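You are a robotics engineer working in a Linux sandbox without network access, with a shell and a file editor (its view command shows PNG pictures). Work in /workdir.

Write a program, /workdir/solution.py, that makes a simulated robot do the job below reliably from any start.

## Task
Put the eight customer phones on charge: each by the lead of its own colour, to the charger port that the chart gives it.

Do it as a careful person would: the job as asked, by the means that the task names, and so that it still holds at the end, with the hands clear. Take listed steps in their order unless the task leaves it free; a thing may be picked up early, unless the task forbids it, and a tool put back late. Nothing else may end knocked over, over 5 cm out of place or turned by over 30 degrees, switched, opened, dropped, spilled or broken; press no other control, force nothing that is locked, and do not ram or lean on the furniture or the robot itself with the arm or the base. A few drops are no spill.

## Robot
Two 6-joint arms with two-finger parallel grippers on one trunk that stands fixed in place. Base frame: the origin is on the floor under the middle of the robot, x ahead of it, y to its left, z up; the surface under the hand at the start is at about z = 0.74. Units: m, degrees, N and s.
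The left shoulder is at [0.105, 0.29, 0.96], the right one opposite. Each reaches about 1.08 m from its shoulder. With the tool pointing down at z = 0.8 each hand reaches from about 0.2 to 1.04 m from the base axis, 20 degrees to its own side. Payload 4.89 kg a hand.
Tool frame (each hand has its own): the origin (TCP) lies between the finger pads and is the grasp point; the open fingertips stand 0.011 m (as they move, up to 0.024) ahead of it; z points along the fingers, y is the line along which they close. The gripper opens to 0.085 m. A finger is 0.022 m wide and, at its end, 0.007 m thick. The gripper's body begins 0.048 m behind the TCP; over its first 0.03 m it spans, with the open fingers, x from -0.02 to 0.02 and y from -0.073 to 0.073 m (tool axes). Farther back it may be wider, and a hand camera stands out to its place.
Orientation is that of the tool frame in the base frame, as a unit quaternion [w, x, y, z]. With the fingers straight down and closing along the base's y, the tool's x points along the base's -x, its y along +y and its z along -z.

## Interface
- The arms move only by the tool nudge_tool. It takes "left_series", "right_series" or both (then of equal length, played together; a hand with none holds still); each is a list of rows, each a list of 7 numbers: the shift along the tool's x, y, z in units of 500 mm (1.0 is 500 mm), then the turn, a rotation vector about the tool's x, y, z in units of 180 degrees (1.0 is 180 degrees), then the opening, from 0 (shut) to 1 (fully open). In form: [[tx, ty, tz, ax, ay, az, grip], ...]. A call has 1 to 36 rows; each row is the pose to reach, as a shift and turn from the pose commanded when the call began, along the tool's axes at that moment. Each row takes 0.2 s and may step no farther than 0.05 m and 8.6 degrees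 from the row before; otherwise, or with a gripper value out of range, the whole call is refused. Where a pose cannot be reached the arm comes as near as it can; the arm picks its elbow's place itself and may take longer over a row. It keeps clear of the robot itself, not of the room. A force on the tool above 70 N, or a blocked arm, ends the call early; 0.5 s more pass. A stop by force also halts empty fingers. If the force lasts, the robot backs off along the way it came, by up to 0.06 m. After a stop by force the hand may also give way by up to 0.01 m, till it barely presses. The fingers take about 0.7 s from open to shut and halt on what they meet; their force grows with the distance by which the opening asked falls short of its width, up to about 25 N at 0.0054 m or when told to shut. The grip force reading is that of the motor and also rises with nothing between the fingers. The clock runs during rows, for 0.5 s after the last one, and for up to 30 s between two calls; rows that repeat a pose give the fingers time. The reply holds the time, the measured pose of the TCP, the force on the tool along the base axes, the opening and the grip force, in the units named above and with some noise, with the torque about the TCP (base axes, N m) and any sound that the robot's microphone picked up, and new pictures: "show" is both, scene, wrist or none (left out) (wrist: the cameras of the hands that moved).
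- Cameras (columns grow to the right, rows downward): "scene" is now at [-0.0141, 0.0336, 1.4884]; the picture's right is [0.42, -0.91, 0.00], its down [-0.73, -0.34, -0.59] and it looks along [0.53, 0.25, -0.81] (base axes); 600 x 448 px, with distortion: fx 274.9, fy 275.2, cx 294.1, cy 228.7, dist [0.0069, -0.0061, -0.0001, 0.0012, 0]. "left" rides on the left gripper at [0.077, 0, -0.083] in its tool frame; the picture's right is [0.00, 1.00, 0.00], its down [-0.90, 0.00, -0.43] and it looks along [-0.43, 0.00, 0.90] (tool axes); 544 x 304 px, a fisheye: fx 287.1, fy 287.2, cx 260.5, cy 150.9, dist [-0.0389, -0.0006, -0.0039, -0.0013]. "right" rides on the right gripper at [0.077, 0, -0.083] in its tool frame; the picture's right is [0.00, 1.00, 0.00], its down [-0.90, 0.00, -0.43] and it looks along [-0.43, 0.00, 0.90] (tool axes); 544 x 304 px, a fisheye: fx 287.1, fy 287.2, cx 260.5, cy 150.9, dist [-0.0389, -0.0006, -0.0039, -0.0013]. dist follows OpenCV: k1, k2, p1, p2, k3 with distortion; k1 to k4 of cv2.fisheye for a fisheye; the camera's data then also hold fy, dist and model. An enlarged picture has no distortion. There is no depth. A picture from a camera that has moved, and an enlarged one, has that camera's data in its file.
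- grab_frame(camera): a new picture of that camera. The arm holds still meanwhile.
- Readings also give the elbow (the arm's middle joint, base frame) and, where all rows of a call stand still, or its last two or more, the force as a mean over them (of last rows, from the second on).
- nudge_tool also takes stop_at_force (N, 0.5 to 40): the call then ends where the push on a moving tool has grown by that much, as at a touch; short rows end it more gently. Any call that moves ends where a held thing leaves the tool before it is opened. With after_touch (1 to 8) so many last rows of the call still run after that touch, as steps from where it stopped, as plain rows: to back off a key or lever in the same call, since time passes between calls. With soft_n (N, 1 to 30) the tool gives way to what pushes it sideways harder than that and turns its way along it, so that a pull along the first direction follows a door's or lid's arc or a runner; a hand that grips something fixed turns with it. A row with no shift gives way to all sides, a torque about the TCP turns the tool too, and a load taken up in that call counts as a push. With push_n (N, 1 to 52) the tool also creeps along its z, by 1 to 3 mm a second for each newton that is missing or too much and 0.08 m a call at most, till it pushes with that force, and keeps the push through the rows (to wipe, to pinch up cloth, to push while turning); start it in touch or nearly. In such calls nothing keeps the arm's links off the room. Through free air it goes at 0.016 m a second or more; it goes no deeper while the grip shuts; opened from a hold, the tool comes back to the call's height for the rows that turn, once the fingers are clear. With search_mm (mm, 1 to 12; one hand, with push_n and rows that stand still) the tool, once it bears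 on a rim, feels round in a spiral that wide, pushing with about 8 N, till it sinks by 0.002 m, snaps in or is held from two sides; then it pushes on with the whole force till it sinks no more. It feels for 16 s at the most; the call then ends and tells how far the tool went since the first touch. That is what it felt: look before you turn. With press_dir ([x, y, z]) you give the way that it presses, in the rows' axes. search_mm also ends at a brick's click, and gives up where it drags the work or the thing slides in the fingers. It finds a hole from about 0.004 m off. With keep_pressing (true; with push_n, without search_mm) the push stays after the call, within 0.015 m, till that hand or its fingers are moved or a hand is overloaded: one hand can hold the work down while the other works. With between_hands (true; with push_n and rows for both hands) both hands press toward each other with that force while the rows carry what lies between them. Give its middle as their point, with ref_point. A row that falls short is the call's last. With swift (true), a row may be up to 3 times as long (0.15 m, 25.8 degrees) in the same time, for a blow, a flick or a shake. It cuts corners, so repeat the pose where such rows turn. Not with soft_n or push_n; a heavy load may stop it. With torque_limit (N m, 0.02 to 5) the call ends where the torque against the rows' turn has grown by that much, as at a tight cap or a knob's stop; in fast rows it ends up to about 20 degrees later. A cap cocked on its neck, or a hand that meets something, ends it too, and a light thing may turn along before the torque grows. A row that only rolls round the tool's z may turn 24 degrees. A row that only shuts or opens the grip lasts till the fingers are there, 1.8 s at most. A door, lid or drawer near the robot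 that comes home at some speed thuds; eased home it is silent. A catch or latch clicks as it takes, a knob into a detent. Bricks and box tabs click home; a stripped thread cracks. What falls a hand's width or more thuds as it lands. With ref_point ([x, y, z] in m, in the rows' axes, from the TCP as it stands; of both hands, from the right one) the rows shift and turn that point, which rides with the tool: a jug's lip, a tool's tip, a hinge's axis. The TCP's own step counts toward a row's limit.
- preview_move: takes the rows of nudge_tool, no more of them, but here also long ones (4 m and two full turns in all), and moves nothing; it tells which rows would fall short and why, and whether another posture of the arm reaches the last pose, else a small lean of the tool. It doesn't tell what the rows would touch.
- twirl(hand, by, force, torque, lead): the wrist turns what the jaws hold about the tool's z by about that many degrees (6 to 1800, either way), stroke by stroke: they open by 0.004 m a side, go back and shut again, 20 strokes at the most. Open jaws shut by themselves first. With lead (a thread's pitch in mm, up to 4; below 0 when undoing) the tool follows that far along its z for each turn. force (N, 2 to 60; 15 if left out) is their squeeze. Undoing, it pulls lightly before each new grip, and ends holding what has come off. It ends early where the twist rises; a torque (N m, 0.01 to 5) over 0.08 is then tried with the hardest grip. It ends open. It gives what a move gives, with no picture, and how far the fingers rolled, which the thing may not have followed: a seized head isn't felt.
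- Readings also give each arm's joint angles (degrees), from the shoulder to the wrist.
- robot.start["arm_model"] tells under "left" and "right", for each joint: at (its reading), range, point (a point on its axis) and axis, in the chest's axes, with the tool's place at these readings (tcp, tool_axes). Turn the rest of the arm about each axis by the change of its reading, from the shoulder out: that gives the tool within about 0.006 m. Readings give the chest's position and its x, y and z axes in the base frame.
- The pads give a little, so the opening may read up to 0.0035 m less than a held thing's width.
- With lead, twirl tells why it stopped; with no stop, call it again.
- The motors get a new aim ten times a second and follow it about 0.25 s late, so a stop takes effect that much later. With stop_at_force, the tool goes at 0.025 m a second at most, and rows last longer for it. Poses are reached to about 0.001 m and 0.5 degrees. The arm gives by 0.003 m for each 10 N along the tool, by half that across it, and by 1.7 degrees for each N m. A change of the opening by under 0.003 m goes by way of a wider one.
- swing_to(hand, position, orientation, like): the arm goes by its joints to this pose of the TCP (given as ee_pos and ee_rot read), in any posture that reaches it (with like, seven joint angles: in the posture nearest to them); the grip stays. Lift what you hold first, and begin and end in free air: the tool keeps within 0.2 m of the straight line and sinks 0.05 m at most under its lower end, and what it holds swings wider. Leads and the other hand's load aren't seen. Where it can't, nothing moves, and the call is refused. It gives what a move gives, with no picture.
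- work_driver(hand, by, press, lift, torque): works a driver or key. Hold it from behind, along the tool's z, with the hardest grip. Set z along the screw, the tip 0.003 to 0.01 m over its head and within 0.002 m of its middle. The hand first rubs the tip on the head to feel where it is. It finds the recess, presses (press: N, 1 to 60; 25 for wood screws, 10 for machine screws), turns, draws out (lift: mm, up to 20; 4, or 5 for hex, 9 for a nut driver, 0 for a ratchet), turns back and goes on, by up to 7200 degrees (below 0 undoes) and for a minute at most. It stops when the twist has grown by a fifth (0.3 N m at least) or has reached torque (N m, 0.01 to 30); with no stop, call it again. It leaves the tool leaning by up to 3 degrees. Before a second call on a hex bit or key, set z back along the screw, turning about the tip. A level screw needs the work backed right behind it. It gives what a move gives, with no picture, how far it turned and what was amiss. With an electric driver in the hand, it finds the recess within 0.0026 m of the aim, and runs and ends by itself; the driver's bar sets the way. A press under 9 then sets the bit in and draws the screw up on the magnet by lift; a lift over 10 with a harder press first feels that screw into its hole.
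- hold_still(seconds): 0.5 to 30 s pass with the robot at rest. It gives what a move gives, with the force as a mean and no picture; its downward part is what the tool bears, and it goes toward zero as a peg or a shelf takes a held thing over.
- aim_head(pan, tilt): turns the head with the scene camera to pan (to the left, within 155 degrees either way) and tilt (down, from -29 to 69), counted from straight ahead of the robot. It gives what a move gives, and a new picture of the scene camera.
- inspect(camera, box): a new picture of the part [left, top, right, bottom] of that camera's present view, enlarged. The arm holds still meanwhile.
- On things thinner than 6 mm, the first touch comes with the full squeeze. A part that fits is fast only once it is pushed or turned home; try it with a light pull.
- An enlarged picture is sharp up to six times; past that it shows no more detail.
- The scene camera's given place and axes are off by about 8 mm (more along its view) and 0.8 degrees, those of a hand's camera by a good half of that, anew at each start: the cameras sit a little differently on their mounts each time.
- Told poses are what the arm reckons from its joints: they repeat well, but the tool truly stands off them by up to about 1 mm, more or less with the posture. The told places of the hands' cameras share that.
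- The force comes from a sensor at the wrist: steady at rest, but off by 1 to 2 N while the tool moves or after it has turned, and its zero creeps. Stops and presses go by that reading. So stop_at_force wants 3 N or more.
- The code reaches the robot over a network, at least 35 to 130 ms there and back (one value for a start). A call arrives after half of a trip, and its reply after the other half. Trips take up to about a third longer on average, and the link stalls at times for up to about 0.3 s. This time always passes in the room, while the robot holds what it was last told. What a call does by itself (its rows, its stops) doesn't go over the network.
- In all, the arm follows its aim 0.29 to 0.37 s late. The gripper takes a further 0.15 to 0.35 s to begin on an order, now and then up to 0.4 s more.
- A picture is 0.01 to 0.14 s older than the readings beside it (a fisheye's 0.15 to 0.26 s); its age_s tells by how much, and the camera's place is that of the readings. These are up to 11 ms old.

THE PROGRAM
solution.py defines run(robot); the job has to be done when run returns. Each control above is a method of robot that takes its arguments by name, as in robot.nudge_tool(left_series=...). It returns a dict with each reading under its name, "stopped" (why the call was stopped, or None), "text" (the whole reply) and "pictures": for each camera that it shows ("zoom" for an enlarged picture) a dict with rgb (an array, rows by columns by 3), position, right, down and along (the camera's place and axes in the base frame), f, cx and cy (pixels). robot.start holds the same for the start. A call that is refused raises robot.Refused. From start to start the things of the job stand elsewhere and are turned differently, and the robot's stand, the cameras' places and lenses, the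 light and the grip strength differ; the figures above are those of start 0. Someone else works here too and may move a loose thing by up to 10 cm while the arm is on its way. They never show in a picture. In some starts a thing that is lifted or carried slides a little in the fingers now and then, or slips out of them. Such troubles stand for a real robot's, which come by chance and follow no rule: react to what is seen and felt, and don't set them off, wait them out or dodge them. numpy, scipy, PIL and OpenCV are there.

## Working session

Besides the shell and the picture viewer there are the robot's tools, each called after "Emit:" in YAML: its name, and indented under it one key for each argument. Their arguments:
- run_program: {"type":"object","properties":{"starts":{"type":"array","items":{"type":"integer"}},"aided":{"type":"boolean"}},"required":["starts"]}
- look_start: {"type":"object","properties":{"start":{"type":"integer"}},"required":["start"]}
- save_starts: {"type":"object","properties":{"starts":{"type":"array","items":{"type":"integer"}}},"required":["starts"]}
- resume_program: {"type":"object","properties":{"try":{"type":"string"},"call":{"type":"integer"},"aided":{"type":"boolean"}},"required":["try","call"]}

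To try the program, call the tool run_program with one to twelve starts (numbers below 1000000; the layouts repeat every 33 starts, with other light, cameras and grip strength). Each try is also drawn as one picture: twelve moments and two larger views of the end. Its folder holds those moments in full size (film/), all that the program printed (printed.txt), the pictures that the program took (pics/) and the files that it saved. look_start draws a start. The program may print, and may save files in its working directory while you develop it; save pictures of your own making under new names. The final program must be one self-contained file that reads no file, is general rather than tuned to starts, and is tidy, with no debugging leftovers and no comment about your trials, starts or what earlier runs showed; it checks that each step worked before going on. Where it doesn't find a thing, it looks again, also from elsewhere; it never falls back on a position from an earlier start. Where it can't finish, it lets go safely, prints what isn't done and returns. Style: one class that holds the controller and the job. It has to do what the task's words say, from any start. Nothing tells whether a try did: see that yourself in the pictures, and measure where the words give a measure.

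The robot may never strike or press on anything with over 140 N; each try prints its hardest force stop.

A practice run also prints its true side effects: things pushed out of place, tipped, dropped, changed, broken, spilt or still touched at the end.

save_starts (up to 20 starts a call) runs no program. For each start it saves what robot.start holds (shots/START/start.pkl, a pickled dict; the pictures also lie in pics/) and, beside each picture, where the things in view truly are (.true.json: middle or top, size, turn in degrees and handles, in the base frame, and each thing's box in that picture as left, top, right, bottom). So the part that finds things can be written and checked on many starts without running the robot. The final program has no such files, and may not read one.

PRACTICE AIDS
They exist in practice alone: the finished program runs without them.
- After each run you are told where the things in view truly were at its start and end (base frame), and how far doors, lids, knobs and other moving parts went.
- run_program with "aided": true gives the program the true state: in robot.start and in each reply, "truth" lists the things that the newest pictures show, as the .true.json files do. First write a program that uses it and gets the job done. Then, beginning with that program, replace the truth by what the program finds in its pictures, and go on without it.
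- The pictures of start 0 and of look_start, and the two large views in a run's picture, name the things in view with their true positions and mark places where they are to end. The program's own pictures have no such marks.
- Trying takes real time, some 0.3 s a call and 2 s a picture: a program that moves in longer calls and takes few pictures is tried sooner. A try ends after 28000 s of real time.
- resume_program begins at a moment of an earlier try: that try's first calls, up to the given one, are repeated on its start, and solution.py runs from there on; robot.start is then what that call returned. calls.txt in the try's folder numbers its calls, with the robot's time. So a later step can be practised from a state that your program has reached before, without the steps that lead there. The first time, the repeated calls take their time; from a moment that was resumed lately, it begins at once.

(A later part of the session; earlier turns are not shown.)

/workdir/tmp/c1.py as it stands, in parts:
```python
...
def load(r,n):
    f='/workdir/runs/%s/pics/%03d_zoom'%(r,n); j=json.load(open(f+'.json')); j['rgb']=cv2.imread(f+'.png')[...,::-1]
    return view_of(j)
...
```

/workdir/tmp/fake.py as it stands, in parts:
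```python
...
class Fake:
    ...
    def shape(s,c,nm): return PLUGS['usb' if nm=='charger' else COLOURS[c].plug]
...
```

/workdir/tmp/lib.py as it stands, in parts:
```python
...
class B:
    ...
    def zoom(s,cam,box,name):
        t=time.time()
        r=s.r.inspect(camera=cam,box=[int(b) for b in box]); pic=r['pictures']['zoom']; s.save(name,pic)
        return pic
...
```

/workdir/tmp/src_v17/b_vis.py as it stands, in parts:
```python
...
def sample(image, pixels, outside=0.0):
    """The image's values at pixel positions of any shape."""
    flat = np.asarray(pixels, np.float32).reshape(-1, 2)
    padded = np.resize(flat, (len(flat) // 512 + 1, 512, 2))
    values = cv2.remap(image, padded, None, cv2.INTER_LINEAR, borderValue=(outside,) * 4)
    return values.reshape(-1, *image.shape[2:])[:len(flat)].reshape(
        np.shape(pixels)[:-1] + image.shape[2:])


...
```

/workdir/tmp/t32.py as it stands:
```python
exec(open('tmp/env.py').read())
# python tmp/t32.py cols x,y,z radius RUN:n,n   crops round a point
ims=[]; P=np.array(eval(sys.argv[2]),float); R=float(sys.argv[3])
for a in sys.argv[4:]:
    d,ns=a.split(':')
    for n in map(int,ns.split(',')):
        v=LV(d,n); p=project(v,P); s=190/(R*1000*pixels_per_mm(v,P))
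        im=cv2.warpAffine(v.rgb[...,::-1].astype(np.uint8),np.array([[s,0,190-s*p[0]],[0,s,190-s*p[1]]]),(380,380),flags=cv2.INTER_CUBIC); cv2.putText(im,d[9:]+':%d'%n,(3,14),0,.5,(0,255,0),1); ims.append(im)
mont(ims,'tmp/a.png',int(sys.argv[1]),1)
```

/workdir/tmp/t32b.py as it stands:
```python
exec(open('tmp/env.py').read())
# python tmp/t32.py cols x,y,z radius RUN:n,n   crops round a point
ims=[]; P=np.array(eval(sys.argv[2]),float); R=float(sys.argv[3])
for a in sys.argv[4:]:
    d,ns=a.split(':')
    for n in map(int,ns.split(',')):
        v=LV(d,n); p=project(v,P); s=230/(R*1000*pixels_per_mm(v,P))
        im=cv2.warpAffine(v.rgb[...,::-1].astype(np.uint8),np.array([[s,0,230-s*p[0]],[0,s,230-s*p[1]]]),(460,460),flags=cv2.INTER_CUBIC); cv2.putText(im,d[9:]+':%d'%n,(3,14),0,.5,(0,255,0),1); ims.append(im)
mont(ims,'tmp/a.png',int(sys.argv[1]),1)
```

Emit:
run_program:
  starts: [432,433,434,435,436,437,438,439,440,441,442,443]

```text
start 432: the program ran to its end; ended at 1681 s after 834 calls; force stops 0; side effects: none; picture: runs/034_start432/film.png
truly, at the start (base frame, m): red lead middle [0.889, 0.466, 0.743]; red charger plug middle [0.861, 0.369, 0.744], turned -5.0 degrees; red phone plug middle [0.899, 0.365, 0.744], turned 130.0 degrees; blue lead middle [0.858, 0.509, 0.743]; blue charger plug middle [0.784, 0.438, 0.744], turned -37.0 degrees; blue phone plug middle [0.814, 0.421, 0.745], turned -127.0 degrees; yellow lead middle [0.767, 0.494, 0.742]; yellow charger plug middle [0.694, 0.424, 0.744], turned -36.0 degrees; yellow phone plug middle [0.724, 0.401, 0.745], turned -128.0 degrees; green lead middle [0.577, 0.373, 0.742]; green charger plug middle [0.545, 0.277, 0.744], turned -7.0 degrees; green phone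 plug middle [0.583, 0.272, 0.744], turned 86.0 degrees; white lead middle [0.587, -0.078, 0.742]; white charger plug middle [0.518, -0.005, 0.744], turned 32.0 degrees; white phone plug middle [0.55, 0.015, 0.744], turned 114.0 degrees; orange lead middle [0.763, -0.057, 0.742]
truly, at the end (base frame, m): red lead middle [0.733, 0.279, 0.855]; red charger plug middle [0.679, 0.28, 0.815], turned 90.0 degrees; red phone plug middle [0.788, 0.322, 0.894], turned -91.0 degrees; blue lead middle [0.752, 0.333, 0.864]; blue charger plug middle [0.678, 0.309, 0.814], turned 90.0 degrees; blue phone plug middle [0.788, 0.29, 0.897], turned -90.0 degrees; yellow lead middle [0.774, 0.209, 0.883]; yellow charger plug middle [0.678, 0.219, 0.814], turned -90.0 degrees; yellow phone plug middle [0.789, 0.255, 0.873], turned 27.0 degrees; green lead middle [0.726, 0.227, 0.873]; green charger plug middle [0.678, 0.249, 0.814], turned -90.0 degrees; green phone plug middle [0.788, 0.22, 0.894], turned -89.0 degrees; white lead middle [0.726, 0.151, 0.869]; white charger plug middle [0.678, 0.129, 0.814], turned 91.0 degrees; white phone plug middle [0.788, 0.187, 0.897], turned -92.0 degrees; orange lead middle [0.752, 0.183, 0.888]
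The blue lead: it has shifted in the fingers.
The red lead has come out of the charger.
The red lead: its plug did not come out of the phone.
The red lead: its plug did not come out of the phone.
The red lead: its plug did not come out of the phone.
All eight phones are on charge.

start 433: the program ran to its end; ended at 863 s after 435 calls; force stops 0; side effects: none; picture: runs/034_start433/film.png
truly, at the start (base frame, m): red lead middle [0.714, 0.609, 0.742]; red charger plug middle [0.72, 0.508, 0.744], turned 15.0 degrees; red phone plug middle [0.757, 0.518, 0.744], turned 111.0 degrees; blue lead middle [0.681, 0.52, 0.742]; blue phone plug middle [0.747, 0.441, 0.744], turned 149.0 degrees; yellow lead middle [0.575, 0.641, 0.742]; yellow charger plug middle [0.541, 0.563, 0.744], turned -29.0 degrees; yellow phone plug middle [0.573, 0.543, 0.745], turned -48.0 degrees; green lead middle [0.454, 0.626, 0.742]; green charger plug middle [0.424, 0.53, 0.744], turned -7.0 degrees; green phone plug middle [0.461, 0.526, 0.744], turned 86.0 degrees; white lead middle [0.441, -0.025, 0.742]; white charger plug middle [0.46, 0.074, 0.744], turned -22.0 degrees; white phone plug middle [0.495, 0.06, 0.744], turned 25.0 degrees; orange lead middle [0.504, 0.119, 0.742]; orange charger plug middle [0.434, 0.194, 0.744], turned 20.0 degrees
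truly, at the end (base frame, m): red lead middle [0.602, 0.434, 0.863]; red charger plug middle [0.528, 0.379, 0.814], turned -91.0 degrees; red phone plug middle [0.638, 0.423, 0.893], turned 93.0 degrees; blue lead middle [0.588, 0.389, 0.873]; blue charger plug middle [0.528, 0.409, 0.814], turned 90.0 degrees; blue phone plug middle [0.638, 0.389, 0.897], turned -90.0 degrees; yellow lead middle [0.598, 0.348, 0.862]; yellow charger plug middle [0.528, 0.319, 0.814], turned -89.0 degrees; yellow phone plug middle [0.638, 0.355, 0.873], turned -64.0 degrees; green lead middle [0.546, 0.334, 0.885]; green charger plug middle [0.528, 0.349, 0.813], turned -90.0 degrees; green phone plug middle [0.639, 0.321, 0.893], turned 92.0 degrees; white lead middle [0.587, 0.241, 0.872]; white charger plug middle [0.529, 0.229, 0.814], turned 91.0 degrees; white phone plug middle [0.638, 0.287, 0.897], turned -89.0 degrees; orange lead middle [0.572, 0.251, 0.861]
All eight phones are on charge.

start 434: the program ran to its end; ended at 878 s after 415 calls; force stops 0; side effects: none; picture: runs/034_start434/film.png
truly, at the start (base frame, m): red lead middle [0.738, 0.623, 0.744]; red charger plug middle [0.748, 0.521, 0.744], turned 16.0 degrees; red phone plug middle [0.783, 0.535, 0.744], turned 22.0 degrees; blue lead middle [0.689, 0.626, 0.742]; blue charger plug middle [0.648, 0.534, 0.744], turned -14.0 degrees; blue phone plug middle [0.683, 0.525, 0.744], turned 66.0 degrees; yellow lead middle [0.591, 0.589, 0.742]; yellow charger plug middle [0.568, 0.491, 0.744], turned -2.0 degrees; yellow phone plug middle [0.606, 0.488, 0.745], turned -45.0 degrees; green lead middle [0.373, 0.573, 0.742]; green charger plug middle [0.397, 0.475, 0.744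], turned 25.0 degrees; green phone plug middle [0.432, 0.491, 0.744], turned 118.0 degrees; white lead middle [0.483, 0.069, 0.742]; white charger plug middle [0.443, 0.162, 0.744], turned 12.0 degrees; white phone plug middle [0.48, 0.17, 0.744], turned 94.0 degrees; orange lead middle [0.585, -0.024, 0.742]
truly, at the end (base frame, m): red lead middle [0.583, 0.43, 0.859]; red charger plug middle [0.528, 0.38, 0.814], turned -89.0 degrees; red phone plug middle [0.638, 0.423, 0.893], turned 91.0 degrees; blue lead middle [0.567, 0.427, 0.876]; blue charger plug middle [0.529, 0.409, 0.814], turned -90.0 degrees; blue phone plug middle [0.639, 0.389, 0.897], turned 90.0 degrees; yellow lead middle [0.599, 0.371, 0.877]; yellow charger plug middle [0.529, 0.32, 0.814], turned -91.0 degrees; yellow phone plug middle [0.638, 0.353, 0.873], turned 43.0 degrees; green lead middle [0.548, 0.348, 0.896]; green charger plug middle [0.528, 0.349, 0.813], turned -90.0 degrees; green phone plug middle [0.638, 0.321, 0.893], turned 91.0 degrees; white lead middle [0.58, 0.245, 0.866]; white charger plug middle [0.529, 0.229, 0.814], turned 89.0 degrees; white phone plug middle [0.639, 0.287, 0.897], turned -92.0 degrees; orange lead middle [0.568, 0.265, 0.868]
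The white lead: the fingers did not get down beside it.
All eight phones are on charge.

start 435: the program ran to its end; ended at 943 s after 468 calls; force stops 0; side effects: none; picture: runs/034_start435/film.png
truly, at the start (base frame, m): red lead middle [0.84, 0.556, 0.743]; red charger plug middle [0.869, 0.464, 0.745], turned 31.0 degrees; red phone plug middle [0.905, 0.474, 0.744], turned 131.0 degrees; blue lead middle [0.863, 0.452, 0.742]; blue charger plug middle [0.851, 0.352, 0.744], turned 4.0 degrees; blue phone plug middle [0.889, 0.355, 0.744], turned 90.0 degrees; yellow lead middle [0.752, 0.52, 0.742]; yellow charger plug middle [0.757, 0.419, 0.744], turned 14.0 degrees; yellow phone plug middle [0.794, 0.426, 0.745], turned -29.0 degrees; green lead middle [0.484, 0.493, 0.742]; green charger plug middle [0.5, 0.393, 0.744], turned 20.0 degrees; green phone plug middle [0.535, 0.406, 0.744], turned 113.0 degrees; white lead middle [0.56, -0.016, 0.742]; white charger plug middle [0.497, 0.063, 0.744], turned 28.0 degrees; white phone plug middle [0.53, 0.08, 0.744], turned 110.0 degrees; orange lead middle [0.672, -0.077, 0.742]
truly, at the end (base frame, m): red lead middle [0.717, 0.374, 0.879]; red charger plug middle [0.629, 0.329, 0.814], turned -90.0 degrees; red phone plug middle [0.737, 0.374, 0.893], turned 92.0 degrees; blue lead middle [0.66, 0.35, 0.868]; blue charger plug middle [0.628, 0.359, 0.814], turned -89.0 degrees; blue phone plug middle [0.738, 0.339, 0.897], turned 93.0 degrees; yellow lead middle [0.665, 0.306, 0.865]; yellow charger plug middle [0.629, 0.269, 0.814], turned -90.0 degrees; yellow phone plug middle [0.738, 0.305, 0.873], turned -26.0 degrees; green lead middle [0.679, 0.276, 0.874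]; green charger plug middle [0.628, 0.299, 0.813], turned -89.0 degrees; green phone plug middle [0.74, 0.271, 0.894], turned -89.0 degrees; white lead middle [0.675, 0.202, 0.864]; white charger plug middle [0.628, 0.179, 0.814], turned 90.0 degrees; white phone plug middle [0.738, 0.237, 0.897], turned -93.0 degrees; orange lead middle [0.671, 0.198, 0.858]
All eight phones are on charge.

start 436: the program ran to its end; ended at 787 s after 392 calls; force stops 0; side effects: none; picture: runs/034_start436/film.png
truly, at the start (base frame, m): red lead middle [0.931, 0.501, 0.742]; red charger plug middle [0.867, 0.426, 0.744], turned -35.0 degrees; red phone plug middle [0.899, 0.404, 0.744], turned 63.0 degrees; blue lead middle [0.78, 0.582, 0.742]; blue charger plug middle [0.789, 0.482, 0.744], turned 16.0 degrees; blue phone plug middle [0.826, 0.492, 0.744], turned 104.0 degrees; yellow lead middle [0.579, 0.526, 0.742]; yellow charger plug middle [0.545, 0.431, 0.744], turned -9.0 degrees; yellow phone plug middle [0.582, 0.424, 0.745], turned -51.0 degrees; green lead middle [0.447, 0.461, 0.742]; green charger plug middle [0.463, 0.362, 0.744], turned 20.0 degrees; green phone plug middle [0.498, 0.375, 0.744], turned 113.0 degrees; white lead middle [0.556, 0.071, 0.742]; white charger plug middle [0.54, 0.171, 0.744], turned -1.0 degrees; white phone plug middle [0.578, 0.17, 0.744], turned 80.0 degrees; orange lead middle [0.654, -0.028, 0.742]
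truly, at the end (base frame, m): red lead middle [0.718, 0.423, 0.884]; red charger plug middle [0.628, 0.379, 0.814], turned -90.0 degrees; red phone plug middle [0.738, 0.423, 0.893], turned 92.0 degrees; blue lead middle [0.676, 0.383, 0.864]; blue charger plug middle [0.628, 0.409, 0.814], turned -89.0 degrees; blue phone plug middle [0.738, 0.389, 0.897], turned 91.0 degrees; yellow lead middle [0.66, 0.366, 0.869]; yellow charger plug middle [0.628, 0.319, 0.814], turned -90.0 degrees; yellow phone plug middle [0.738, 0.355, 0.873], turned 42.0 degrees; green lead middle [0.669, 0.311, 0.864]; green charger plug middle [0.628, 0.349, 0.813], turned -90.0 degrees; green phone plug middle [0.738, 0.321, 0.893], turned 93.0 degrees; white lead middle [0.68, 0.253, 0.855]; white charger plug middle [0.628, 0.229, 0.814], turned 90.0 degrees; white phone plug middle [0.738, 0.287, 0.897], turned -93.0 degrees; orange lead middle [0.708, 0.273, 0.866]
All eight phones are on charge.

start 437: the program ran to its end; ended at 887 s after 449 calls; force stops 0; side effects: none; picture: runs/034_start437/film.png
truly, at the start (base frame, m): red lead middle [0.898, 0.594, 0.742]; red charger plug middle [0.895, 0.493, 0.744], turned 9.0 degrees; red phone plug middle [0.932, 0.499, 0.744], turned 101.0 degrees; blue lead middle [0.837, 0.483, 0.742]; yellow lead middle [0.758, 0.61, 0.742]; yellow charger plug middle [0.702, 0.526, 0.744], turned -23.0 degrees; yellow phone plug middle [0.737, 0.51, 0.745], turned -65.0 degrees; green lead middle [0.575, 0.535, 0.742]; green charger plug middle [0.553, 0.436, 0.744], turned -1.0 degrees; green phone plug middle [0.591, 0.435, 0.744], turned 92.0 degrees; white lead middle [0.572, 0.116, 0.742]; white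 charger plug middle [0.549, 0.214, 0.744], turned 3.0 degrees; white phone plug middle [0.587, 0.215, 0.744], turned 85.0 degrees; orange lead middle [0.722, 0.017, 0.743]; orange charger plug middle [0.709, 0.117, 0.744], turned -2.0 degrees; orange phone plug middle [0.746, 0.116, 0.745], turned -6.0 degrees
truly, at the end (base frame, m): red lead middle [0.739, 0.433, 0.866]; red charger plug middle [0.679, 0.38, 0.814], turned -90.0 degrees; red phone plug middle [0.788, 0.423, 0.893], turned 91.0 degrees; blue lead middle [0.739, 0.433, 0.88]; blue charger plug middle [0.678, 0.409, 0.814], turned -90.0 degrees; blue phone plug middle [0.788, 0.389, 0.897], turned 89.0 degrees; yellow lead middle [0.748, 0.37, 0.878]; yellow charger plug middle [0.679, 0.319, 0.814], turned -91.0 degrees; yellow phone plug middle [0.788, 0.353, 0.873], turned -18.0 degrees; green lead middle [0.728, 0.324, 0.871]; green charger plug middle [0.678, 0.349, 0.813], turned -89.0 degrees; green phone plug middle [0.789, 0.321, 0.893], turned -85.0 degrees; white lead middle [0.729, 0.253, 0.861]; white charger plug middle [0.678, 0.228, 0.814], turned 90.0 degrees; white phone plug middle [0.788, 0.287, 0.897], turned -92.0 degrees; orange lead middle [0.724, 0.237, 0.86]
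All eight phones are on charge.

start 438: the program ran to its end; ended at 883 s after 441 calls; force stops 0; side effects: none; picture: runs/034_start438/film.png
truly, at the start (base frame, m): red lead middle [0.766, 0.581, 0.742]; red charger plug middle [0.781, 0.484, 0.744], turned 20.0 degrees; red phone plug middle [0.806, 0.487, 0.744], turned 110.0 degrees; blue lead middle [0.693, 0.535, 0.742]; blue charger plug middle [0.687, 0.436, 0.744], turned 5.0 degrees; blue phone plug middle [0.722, 0.437, 0.744], turned 133.0 degrees; yellow lead middle [0.613, 0.583, 0.742]; yellow charger plug middle [0.586, 0.485, 0.744], turned 5.0 degrees; yellow phone plug middle [0.624, 0.487, 0.745], turned -169.0 degrees; green lead middle [0.442, 0.526, 0.742]; green charger plug middle [0.406, 0.432, 0.744], turned -10.0 degrees; green phone plug middle [0.443, 0.426, 0.744], turned 83.0 degrees; white lead middle [0.433, 0.101, 0.742]; white charger plug middle [0.474, 0.193, 0.744], turned -35.0 degrees; white phone plug middle [0.505, 0.171, 0.744], turned 47.0 degrees; orange lead middle [0.556, -0.012, 0.742]
truly, at the end (base frame, m): red lead middle [0.676, 0.364, 0.873]; red charger plug middle [0.579, 0.33, 0.814], turned -90.0 degrees; red phone plug middle [0.688, 0.373, 0.893], turned 92.0 degrees; blue lead middle [0.648, 0.381, 0.875]; blue charger plug middle [0.578, 0.359, 0.814], turned -90.0 degrees; blue phone plug middle [0.688, 0.339, 0.897], turned 92.0 degrees; yellow lead middle [0.637, 0.323, 0.87]; yellow charger plug middle [0.579, 0.27, 0.814], turned -90.0 degrees; yellow phone plug middle [0.688, 0.305, 0.873], turned 74.0 degrees; green lead middle [0.603, 0.274, 0.874]; green charger plug middle [0.578, 0.299, 0.814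], turned -89.0 degrees; green phone plug middle [0.688, 0.271, 0.893], turned 92.0 degrees; white lead middle [0.626, 0.199, 0.861]; white charger plug middle [0.578, 0.179, 0.814], turned 89.0 degrees; white phone plug middle [0.687, 0.237, 0.897], turned -93.0 degrees; orange lead middle [0.646, 0.212, 0.871]
All eight phones are on charge.

start 439: the program ran to its end; ended at 905 s after 442 calls; force stops 0; side effects: none; picture: runs/034_start439/film.png
truly, at the start (base frame, m): red lead middle [0.795, 0.527, 0.742]; red charger plug middle [0.779, 0.427, 0.744], turned 2.0 degrees; red phone plug middle [0.817, 0.429, 0.744], turned 94.0 degrees; blue lead middle [0.652, 0.572, 0.742]; blue charger plug middle [0.632, 0.473, 0.744], turned -1.0 degrees; blue phone plug middle [0.67, 0.473, 0.744], turned 87.0 degrees; yellow lead middle [0.502, 0.581, 0.742]; yellow charger plug middle [0.511, 0.48, 0.744], turned 16.0 degrees; yellow phone plug middle [0.547, 0.489, 0.745], turned -26.0 degrees; green lead middle [0.431, 0.45, 0.742]; green charger plug middle [0.36, 0.379, 0.744], turned -34.0 degrees; green phone plug middle [0.391, 0.358, 0.744], turned 59.0 degrees; white lead middle [0.469, 0.039, 0.742]; white charger plug middle [0.425, 0.13, 0.744], turned 15.0 degrees; white phone plug middle [0.462, 0.139, 0.744], turned 96.0 degrees; orange lead middle [0.588, 0.001, 0.742]
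truly, at the end (base frame, m): red lead middle [0.596, 0.417, 0.85]; red charger plug middle [0.529, 0.38, 0.815], turned -91.0 degrees; red phone plug middle [0.638, 0.424, 0.893], turned 92.0 degrees; blue lead middle [0.596, 0.439, 0.876]; blue charger plug middle [0.528, 0.409, 0.814], turned -90.0 degrees; blue phone plug middle [0.638, 0.389, 0.897], turned -88.0 degrees; yellow lead middle [0.597, 0.372, 0.878]; yellow charger plug middle [0.528, 0.319, 0.814], turned -90.0 degrees; yellow phone plug middle [0.638, 0.353, 0.873], turned 32.0 degrees; green lead middle [0.555, 0.324, 0.884]; green charger plug middle [0.528, 0.349, 0.814], turned -90.0 degrees; green phone plug middle [0.638, 0.321, 0.893], turned 92.0 degrees; white lead middle [0.576, 0.25, 0.878]; white charger plug middle [0.528, 0.229, 0.814], turned 91.0 degrees; white phone plug middle [0.638, 0.287, 0.897], turned -93.0 degrees; orange lead middle [0.582, 0.238, 0.871]
All eight phones are on charge.

start 440: the program ran to its end; ended at 974 s after 490 calls; force stops 0; side effects: none; picture: runs/034_start440/film.png
truly, at the start (base frame, m): red lead middle [0.817, 0.384, 0.742]; red phone plug middle [0.818, 0.284, 0.744], turned 81.0 degrees; blue lead middle [0.733, 0.521, 0.742]; blue charger plug middle [0.699, 0.426, 0.744], turned -9.0 degrees; blue phone plug middle [0.736, 0.42, 0.744], turned 79.0 degrees; yellow lead middle [0.638, 0.482, 0.742]; yellow charger plug middle [0.604, 0.387, 0.744], turned -9.0 degrees; yellow phone plug middle [0.641, 0.38, 0.745], turned -51.0 degrees; green lead middle [0.545, 0.542, 0.742]; green charger plug middle [0.541, 0.446, 0.744], turned 19.0 degrees; green phone plug middle [0.577, 0.459, 0.744], turned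 169.0 degrees; white lead middle [0.466, -0.066, 0.742]; white charger plug middle [0.512, 0.023, 0.744], turned -38.0 degrees; white phone plug middle [0.542, -0.001, 0.744], turned 43.0 degrees; orange lead middle [0.657, -0.086, 0.742]; orange charger plug middle [0.633, 0.012, 0.744], turned 3.0 degrees
truly, at the end (base frame, m): red lead middle [0.653, 0.325, 0.864]; red charger plug middle [0.578, 0.279, 0.814], turned 89.0 degrees; red phone plug middle [0.688, 0.323, 0.893], turned -91.0 degrees; blue lead middle [0.644, 0.335, 0.883]; blue charger plug middle [0.578, 0.309, 0.813], turned -88.0 degrees; blue phone plug middle [0.688, 0.289, 0.897], turned 92.0 degrees; yellow lead middle [0.639, 0.276, 0.87]; yellow charger plug middle [0.578, 0.219, 0.814], turned -90.0 degrees; yellow phone plug middle [0.688, 0.255, 0.873], turned 46.0 degrees; green lead middle [0.617, 0.223, 0.859]; green charger plug middle [0.578, 0.249, 0.814], turned -90.0 degrees; green phone plug middle [0.688, 0.222, 0.893], turned 89.0 degrees; white lead middle [0.661, 0.148, 0.866]; white charger plug middle [0.579, 0.128, 0.814], turned 91.0 degrees; white phone plug middle [0.688, 0.187, 0.897], turned -92.0 degrees; orange lead middle [0.618, 0.155, 0.859]
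The green lead: it has shifted in the fingers.
All eight phones are on charge.

start 441: the program ran to its end; ended at 819 s after 403 calls; force stops 0; side effects: none; picture: runs/034_start441/film.png
truly, at the start (base frame, m): red lead middle [0.862, 0.569, 0.742]; red charger plug middle [0.84, 0.471, 0.744], turned -2.0 degrees; red phone plug middle [0.878, 0.47, 0.744], turned 90.0 degrees; blue lead middle [0.782, 0.666, 0.742]; blue charger plug middle [0.73, 0.579, 0.744], turned -20.0 degrees; blue phone plug middle [0.766, 0.566, 0.744], turned 68.0 degrees; yellow lead middle [0.67, 0.68, 0.742]; yellow charger plug middle [0.639, 0.585, 0.744], turned -10.0 degrees; yellow phone plug middle [0.677, 0.577, 0.745], turned -94.0 degrees; green lead middle [0.485, 0.546, 0.742]; green charger plug middle [0.521, 0.451, 0.744], turned 32.0 degrees; green phone plug middle [0.553, 0.471, 0.744], turned 125.0 degrees; white lead middle [0.535, 0.109, 0.742]; white charger plug middle [0.517, 0.208, 0.744], turned -1.0 degrees; white phone plug middle [0.555, 0.207, 0.744], turned 81.0 degrees; orange lead middle [0.672, 0.076, 0.742]
truly, at the end (base frame, m): red lead middle [0.701, 0.484, 0.861]; red charger plug middle [0.628, 0.429, 0.814], turned -90.0 degrees; red phone plug middle [0.738, 0.473, 0.893], turned 88.0 degrees; blue lead middle [0.679, 0.472, 0.88]; blue charger plug middle [0.628, 0.459, 0.814], turned -91.0 degrees; blue phone plug middle [0.738, 0.439, 0.897], turned -87.0 degrees; yellow lead middle [0.68, 0.421, 0.864]; yellow charger plug middle [0.628, 0.369, 0.814], turned -90.0 degrees; yellow phone plug middle [0.738, 0.405, 0.873], turned 90.0 degrees; green lead middle [0.646, 0.384, 0.891]; green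 charger plug middle [0.628, 0.399, 0.813], turned -90.0 degrees; green phone plug middle [0.738, 0.371, 0.893], turned 93.0 degrees; white lead middle [0.678, 0.309, 0.853]; white charger plug middle [0.628, 0.278, 0.814], turned 90.0 degrees; white phone plug middle [0.738, 0.339, 0.897], turned -89.0 degrees; orange lead middle [0.708, 0.315, 0.87]
All eight phones are on charge.

start 442: the program ran to its end; ended at 859 s after 427 calls; force stops 0; side effects: none; picture: runs/034_start442/film.png
truly, at the start (base frame, m): red lead middle [0.761, 0.561, 0.742]; red charger plug middle [0.785, 0.463, 0.744], turned 25.0 degrees; red phone plug middle [0.819, 0.479, 0.744], turned 116.0 degrees; blue lead middle [0.703, 0.531, 0.742]; blue charger plug middle [0.703, 0.43, 0.744], turned 11.0 degrees; blue phone plug middle [0.74, 0.437, 0.744], turned 99.0 degrees; yellow lead middle [0.593, 0.522, 0.742]; yellow charger plug middle [0.621, 0.424, 0.744], turned 26.0 degrees; yellow phone plug middle [0.655, 0.44, 0.745], turned -16.0 degrees; green lead middle [0.503, 0.555, 0.742]; green charger plug middle [0.44, 0.476, 0.744], turned -28.0 degrees; green phone plug middle [0.474, 0.458, 0.744], turned 65.0 degrees; white lead middle [0.544, -0.006, 0.743]; white charger plug middle [0.477, 0.068, 0.744], turned 31.0 degrees; white phone plug middle [0.509, 0.089, 0.744], turned -163.0 degrees; orange lead middle [0.576, -0.089, 0.742]
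truly, at the end (base frame, m): red lead middle [0.675, 0.363, 0.877]; red charger plug middle [0.578, 0.33, 0.814], turned -90.0 degrees; red phone plug middle [0.688, 0.373, 0.893], turned 92.0 degrees; blue lead middle [0.612, 0.374, 0.886]; blue charger plug middle [0.578, 0.359, 0.814], turned -89.0 degrees; blue phone plug middle [0.688, 0.339, 0.897], turned 93.0 degrees; yellow lead middle [0.648, 0.321, 0.878]; yellow charger plug middle [0.578, 0.269, 0.814], turned -89.0 degrees; yellow phone plug middle [0.688, 0.303, 0.873], turned 43.0 degrees; green lead middle [0.598, 0.28, 0.884]; green charger plug middle [0.578, 0.299, 0.813], turned -90.0 degrees; green phone plug middle [0.688, 0.271, 0.893], turned 92.0 degrees; white lead middle [0.624, 0.199, 0.868]; white charger plug middle [0.578, 0.179, 0.814], turned 89.0 degrees; white phone plug middle [0.688, 0.237, 0.897], turned -93.0 degrees; orange lead middle [0.659, 0.26, 0.906]
All eight phones are on charge.

start 443: the program ran to its end; ended at 926 s after 461 calls; force stops 0; side effects: none; picture: runs/034_start443/film.png
truly, at the start (base frame, m): red lead middle [0.804, 0.453, 0.742]; red charger plug middle [0.752, 0.367, 0.744], turned -20.0 degrees; red phone plug middle [0.787, 0.354, 0.744], turned 71.0 degrees; blue lead middle [0.627, 0.467, 0.742]; blue charger plug middle [0.636, 0.367, 0.744], turned 16.0 degrees; blue phone plug middle [0.672, 0.377, 0.744], turned 104.0 degrees; yellow lead middle [0.513, 0.484, 0.742]; yellow charger plug middle [0.556, 0.392, 0.744], turned 36.0 degrees; yellow phone plug middle [0.588, 0.414, 0.745], turned -6.0 degrees; green lead middle [0.396, 0.513, 0.742]; green charger plug middle [0.44, 0.422, 0.744],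 turned 37.0 degrees; green phone plug middle [0.47, 0.445, 0.744], turned 130.0 degrees; white lead middle [0.397, -0.006, 0.742]; white charger plug middle [0.41, 0.094, 0.744], turned -18.0 degrees; white phone plug middle [0.446, 0.082, 0.744], turned 63.0 degrees; orange lead middle [0.584, -0.121, 0.742]
truly, at the end (base frame, m): red lead middle [0.597, 0.333, 0.865]; red charger plug middle [0.528, 0.279, 0.814], turned -90.0 degrees; red phone plug middle [0.638, 0.323, 0.893], turned 92.0 degrees; blue lead middle [0.582, 0.329, 0.926]; blue charger plug middle [0.528, 0.309, 0.814], turned 89.0 degrees; blue phone plug middle [0.638, 0.289, 0.897], turned -94.0 degrees; yellow lead middle [0.584, 0.274, 0.866]; yellow charger plug middle [0.528, 0.218, 0.814], turned -89.0 degrees; yellow phone plug middle [0.638, 0.255, 0.873], turned 41.0 degrees; green lead middle [0.556, 0.224, 0.872]; green charger plug middle [0.528, 0.249, 0.814], turned -89.0 degrees; green phone plug middle [0.639, 0.221, 0.893], turned 90.0 degrees; white lead middle [0.59, 0.198, 0.868]; white charger plug middle [0.529, 0.129, 0.814], turned 91.0 degrees; white phone plug middle [0.638, 0.187, 0.897], turned 91.0 degrees; orange lead middle [0.609, 0.14, 0.868]
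The green lead: it has shifted in the fingers.
All eight phones are on charge.
```

```bash
cd /workdir; cp solution.py tmp/solution_v17.py; ls runs/034_start433/pics | tail -4; ls runs/034_start433/film; cat tmp/ends.sh; python - <<'E'
import glob,cv2,numpy as np
ims=[]
for s in range(432,444):
    f=sorted(glob.glob(f'/workdir/runs/034_start{s}/pics/*.png'),key=lambda p:int(p.split('/')[-1].split('_')[0]))[-1]
    im=cv2.resize(cv2.imread(f),(500,500),interpolation=cv2.INTER_AREA); cv2.putText(im,str(s),(5,22),0,.8,(0,255,0),2); ims.append(im)
for k in (0,1): cv2.imwrite(f'/workdir/tmp/{"ab"[k]}.png',np.vstack([np.hstack(ims[6*k+3*i:6*k+3*i+3]) for i in range(2)]))
E
```

```text
485_zoom.json
485_zoom.png
486_zoom.json
486_zoom.png
00_0s.png
01_40s.png
02_63s.png
03_104s.png
04_151s.png
05_199s.png
06_286s.png
07_357s.png
08_495s.png
09_686s.png
10_762s.png
11_863s.png
# sh tmp/ends.sh 018 : crops of the final scene views
cd /workdir; A=""
for d in runs/$1_*; do n=$(grep "final scene" $d/log.txt | sed 's/.* v//'); A="$A $(basename $d):$n"; done
sed 's/190/230/g; s/380/460/g' tmp/t32.py > tmp/t32b.py; python tmp/t32b.py 4 .05,0,.11 .165 $A
```

View /workdir/tmp/a.png

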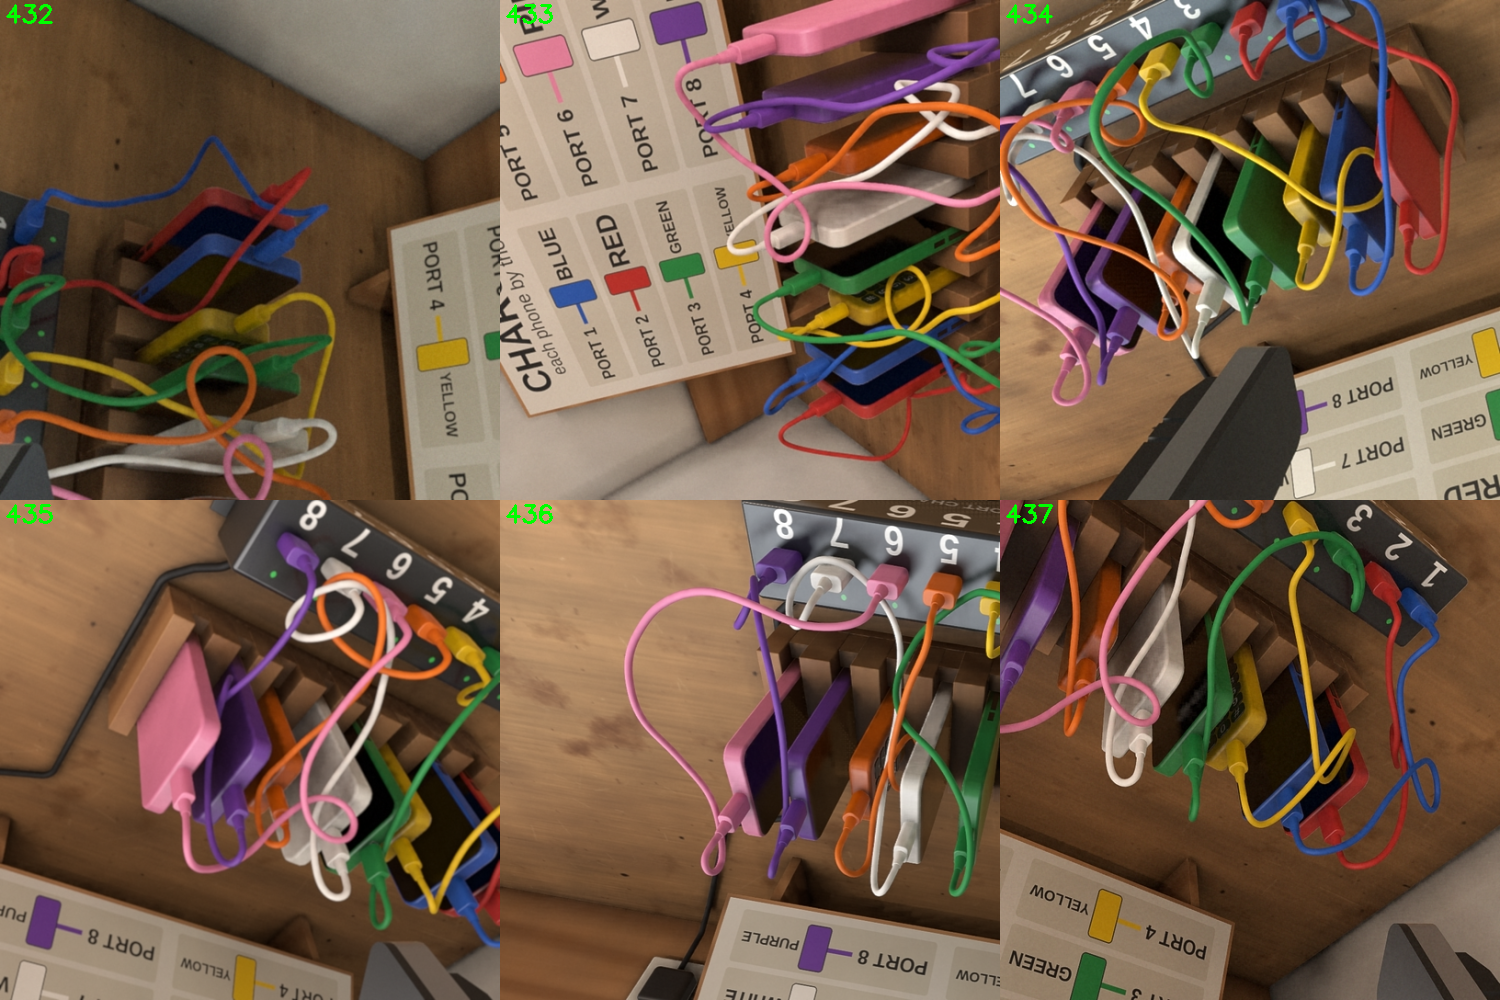

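View /workdir/tmp/b.png

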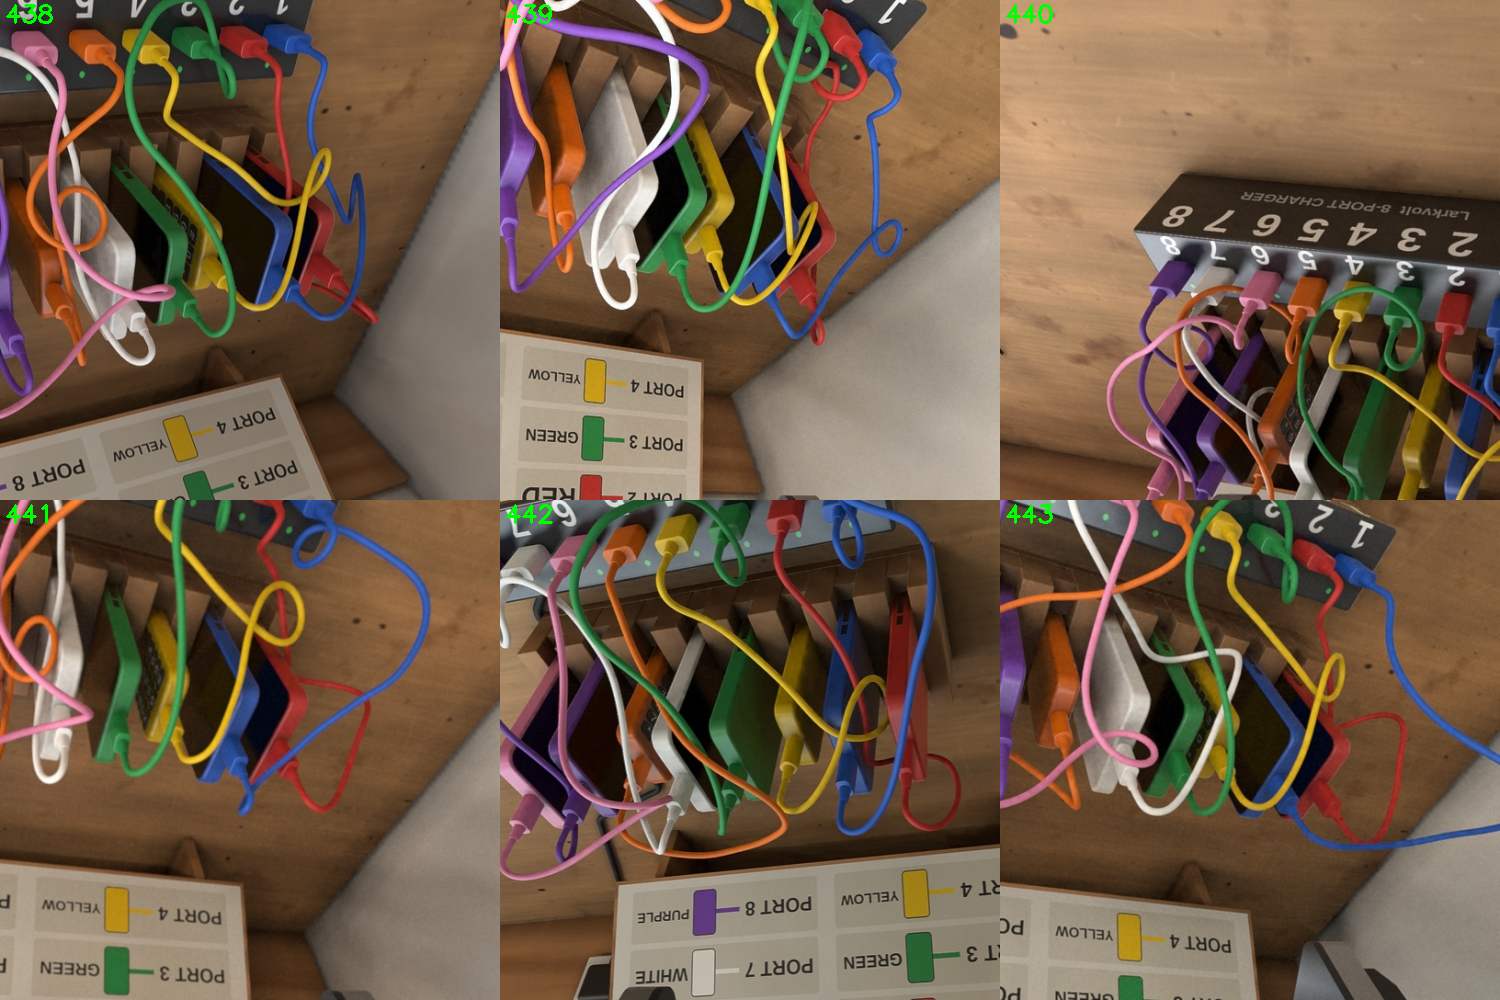

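```bash
cd /workdir; cat runs/034_start433/pics/486_zoom.json | head -c 500; echo; cat > tmp/w1.py <<'E'
import glob,cv2,json,numpy as np
P7={432:(.678,.129),433:(.529,.229),434:(.529,.229),435:(.628,.179),436:(.628,.229),437:(.678,.228),438:(.578,.179),439:(.528,.229),440:(.579,.128),441:(.628,.278),442:(.578,.179),443:(.529,.129)}
tiles=[]
for s,(x,y) in P7.items():
    fs=sorted(glob.glob(f'runs/034_start{s}/pics/*zoom.png'),key=lambda p:int(p.split('/')[-1].split('_')[0]))
    calls=open(f'runs/034_start{s}/calls.txt').read().strip().split('\n'); pair=[]
    for pt,rad in (((x,y+.015,.814),.062),((x+.11,y-.01,.89),.055)):
        tile=np.zeros((250,250,3),np.uint8)
        for f in fs[::-1][:9]:
            c=json.load(open(f[:-3]+'json')); R=np.array([c['right'],c['down'],c['along']]); im=cv2.imread(f); F=c.get('f',c.get('fx'))
            pr=lambda p:(lambda q:(np.array([c['cx'],c['cy']])+F*q[:2]/q[2],q[2]))(R@(np.array(p)-c['position']))
            u,z=pr(pt); r=F*rad/z
            if z<.25: break
            if u.min()>.75*r and u.max()<im.shape[0]-.75*r:
                d=pr(np.add(pt,(0,-.03,0)))[0]-u; M=cv2.getRotationMatrix2D(tuple(u),np.degrees(np.arctan2(d[1],d[0])),125/r); M[:,2]+=125-u
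                tile=cv2.warpAffine(im,M,(250,250),flags=cv2.INTER_CUBIC); cv2.putText(tile,'%d -%d'%(s,fs[::-1].index(f)),(3,14),0,.5,(0,255,0),1); break
        pair.append(tile)
    tiles.append(np.vstack(pair[::-1]))
cv2.imwrite('tmp/a.png',np.vstack([np.hstack(tiles[:6]),np.hstack(tiles[6:])]))
E
python tmp/w1.py
```

```text
{"position": [0.3313, 0.1405, 1.0724], "right": [-0.5338, 0.186, -0.825], "down": [-0.4328, 0.778, 0.4554], "along": [0.7265, 0.6001, -0.3348], "f": 673.3, "cx": 304.2, "cy": 426.9, "age_s": 0.211}
```

View /workdir/tmp/a.png

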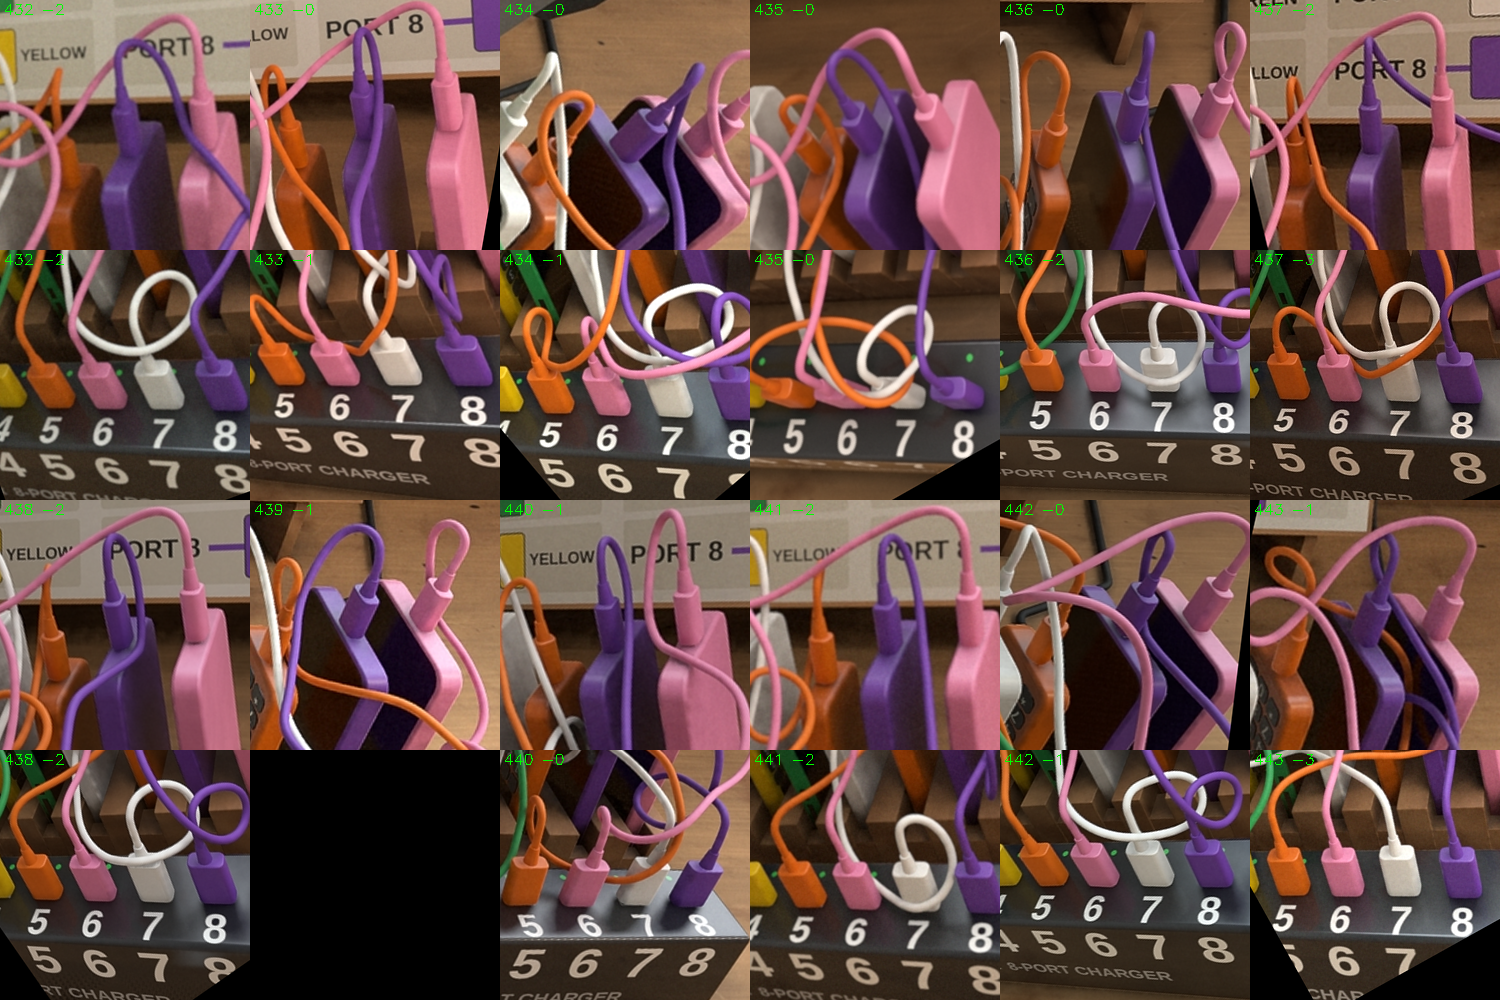

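```bash
cd /workdir; sed -n '100,101p' runs/034_start432/calls.txt | cut -c1-300; for s in $(seq 432 443); do echo $s $(grep -o -i -E "thud|pop\b|leant on|passed its limit|left the tool|slip[a-z]*|crack|knock" runs/034_start$s/calls.txt | sort | uniq -c | tr -s ' \n' ' '); done; cat tmp/pt.py; python - <<'E'
import glob,cv2,numpy as np
fs=sorted(glob.glob('/workdir/runs/034_start439/pics/*zoom.png'),key=lambda p:int(p.split('/')[-1].split('_')[0]))[-4:-1]
cv2.imwrite('/workdir/tmp/a.png',np.hstack([cv2.resize(cv2.imread(f),(450,450),interpolation=cv2.INTER_AREA) for f in fs]))
E
```

```text
100 169.2 s nudge_tool
101 175.9 s nudge_tool
432
433
434
435
436
437
438
439
440
441
442
443
# pt.py RUN t0 t1 -> picture numbers with times
import sys,glob
r=sys.argv[1]; ts=[float(l.split()[1]) for l in open('/workdir/runs/%s/calls.txt'%r) if 'inspect' in l]
ns=sorted(int(f.split('/')[-1].split('_')[0]) for f in glob.glob('/workdir/runs/%s/pics/*_zoom.png'%r))
print(r+':'+','.join(str(n) for n,t in zip(ns,ts) if float(sys.argv[2])<=t<=float(sys.argv[3])))
```

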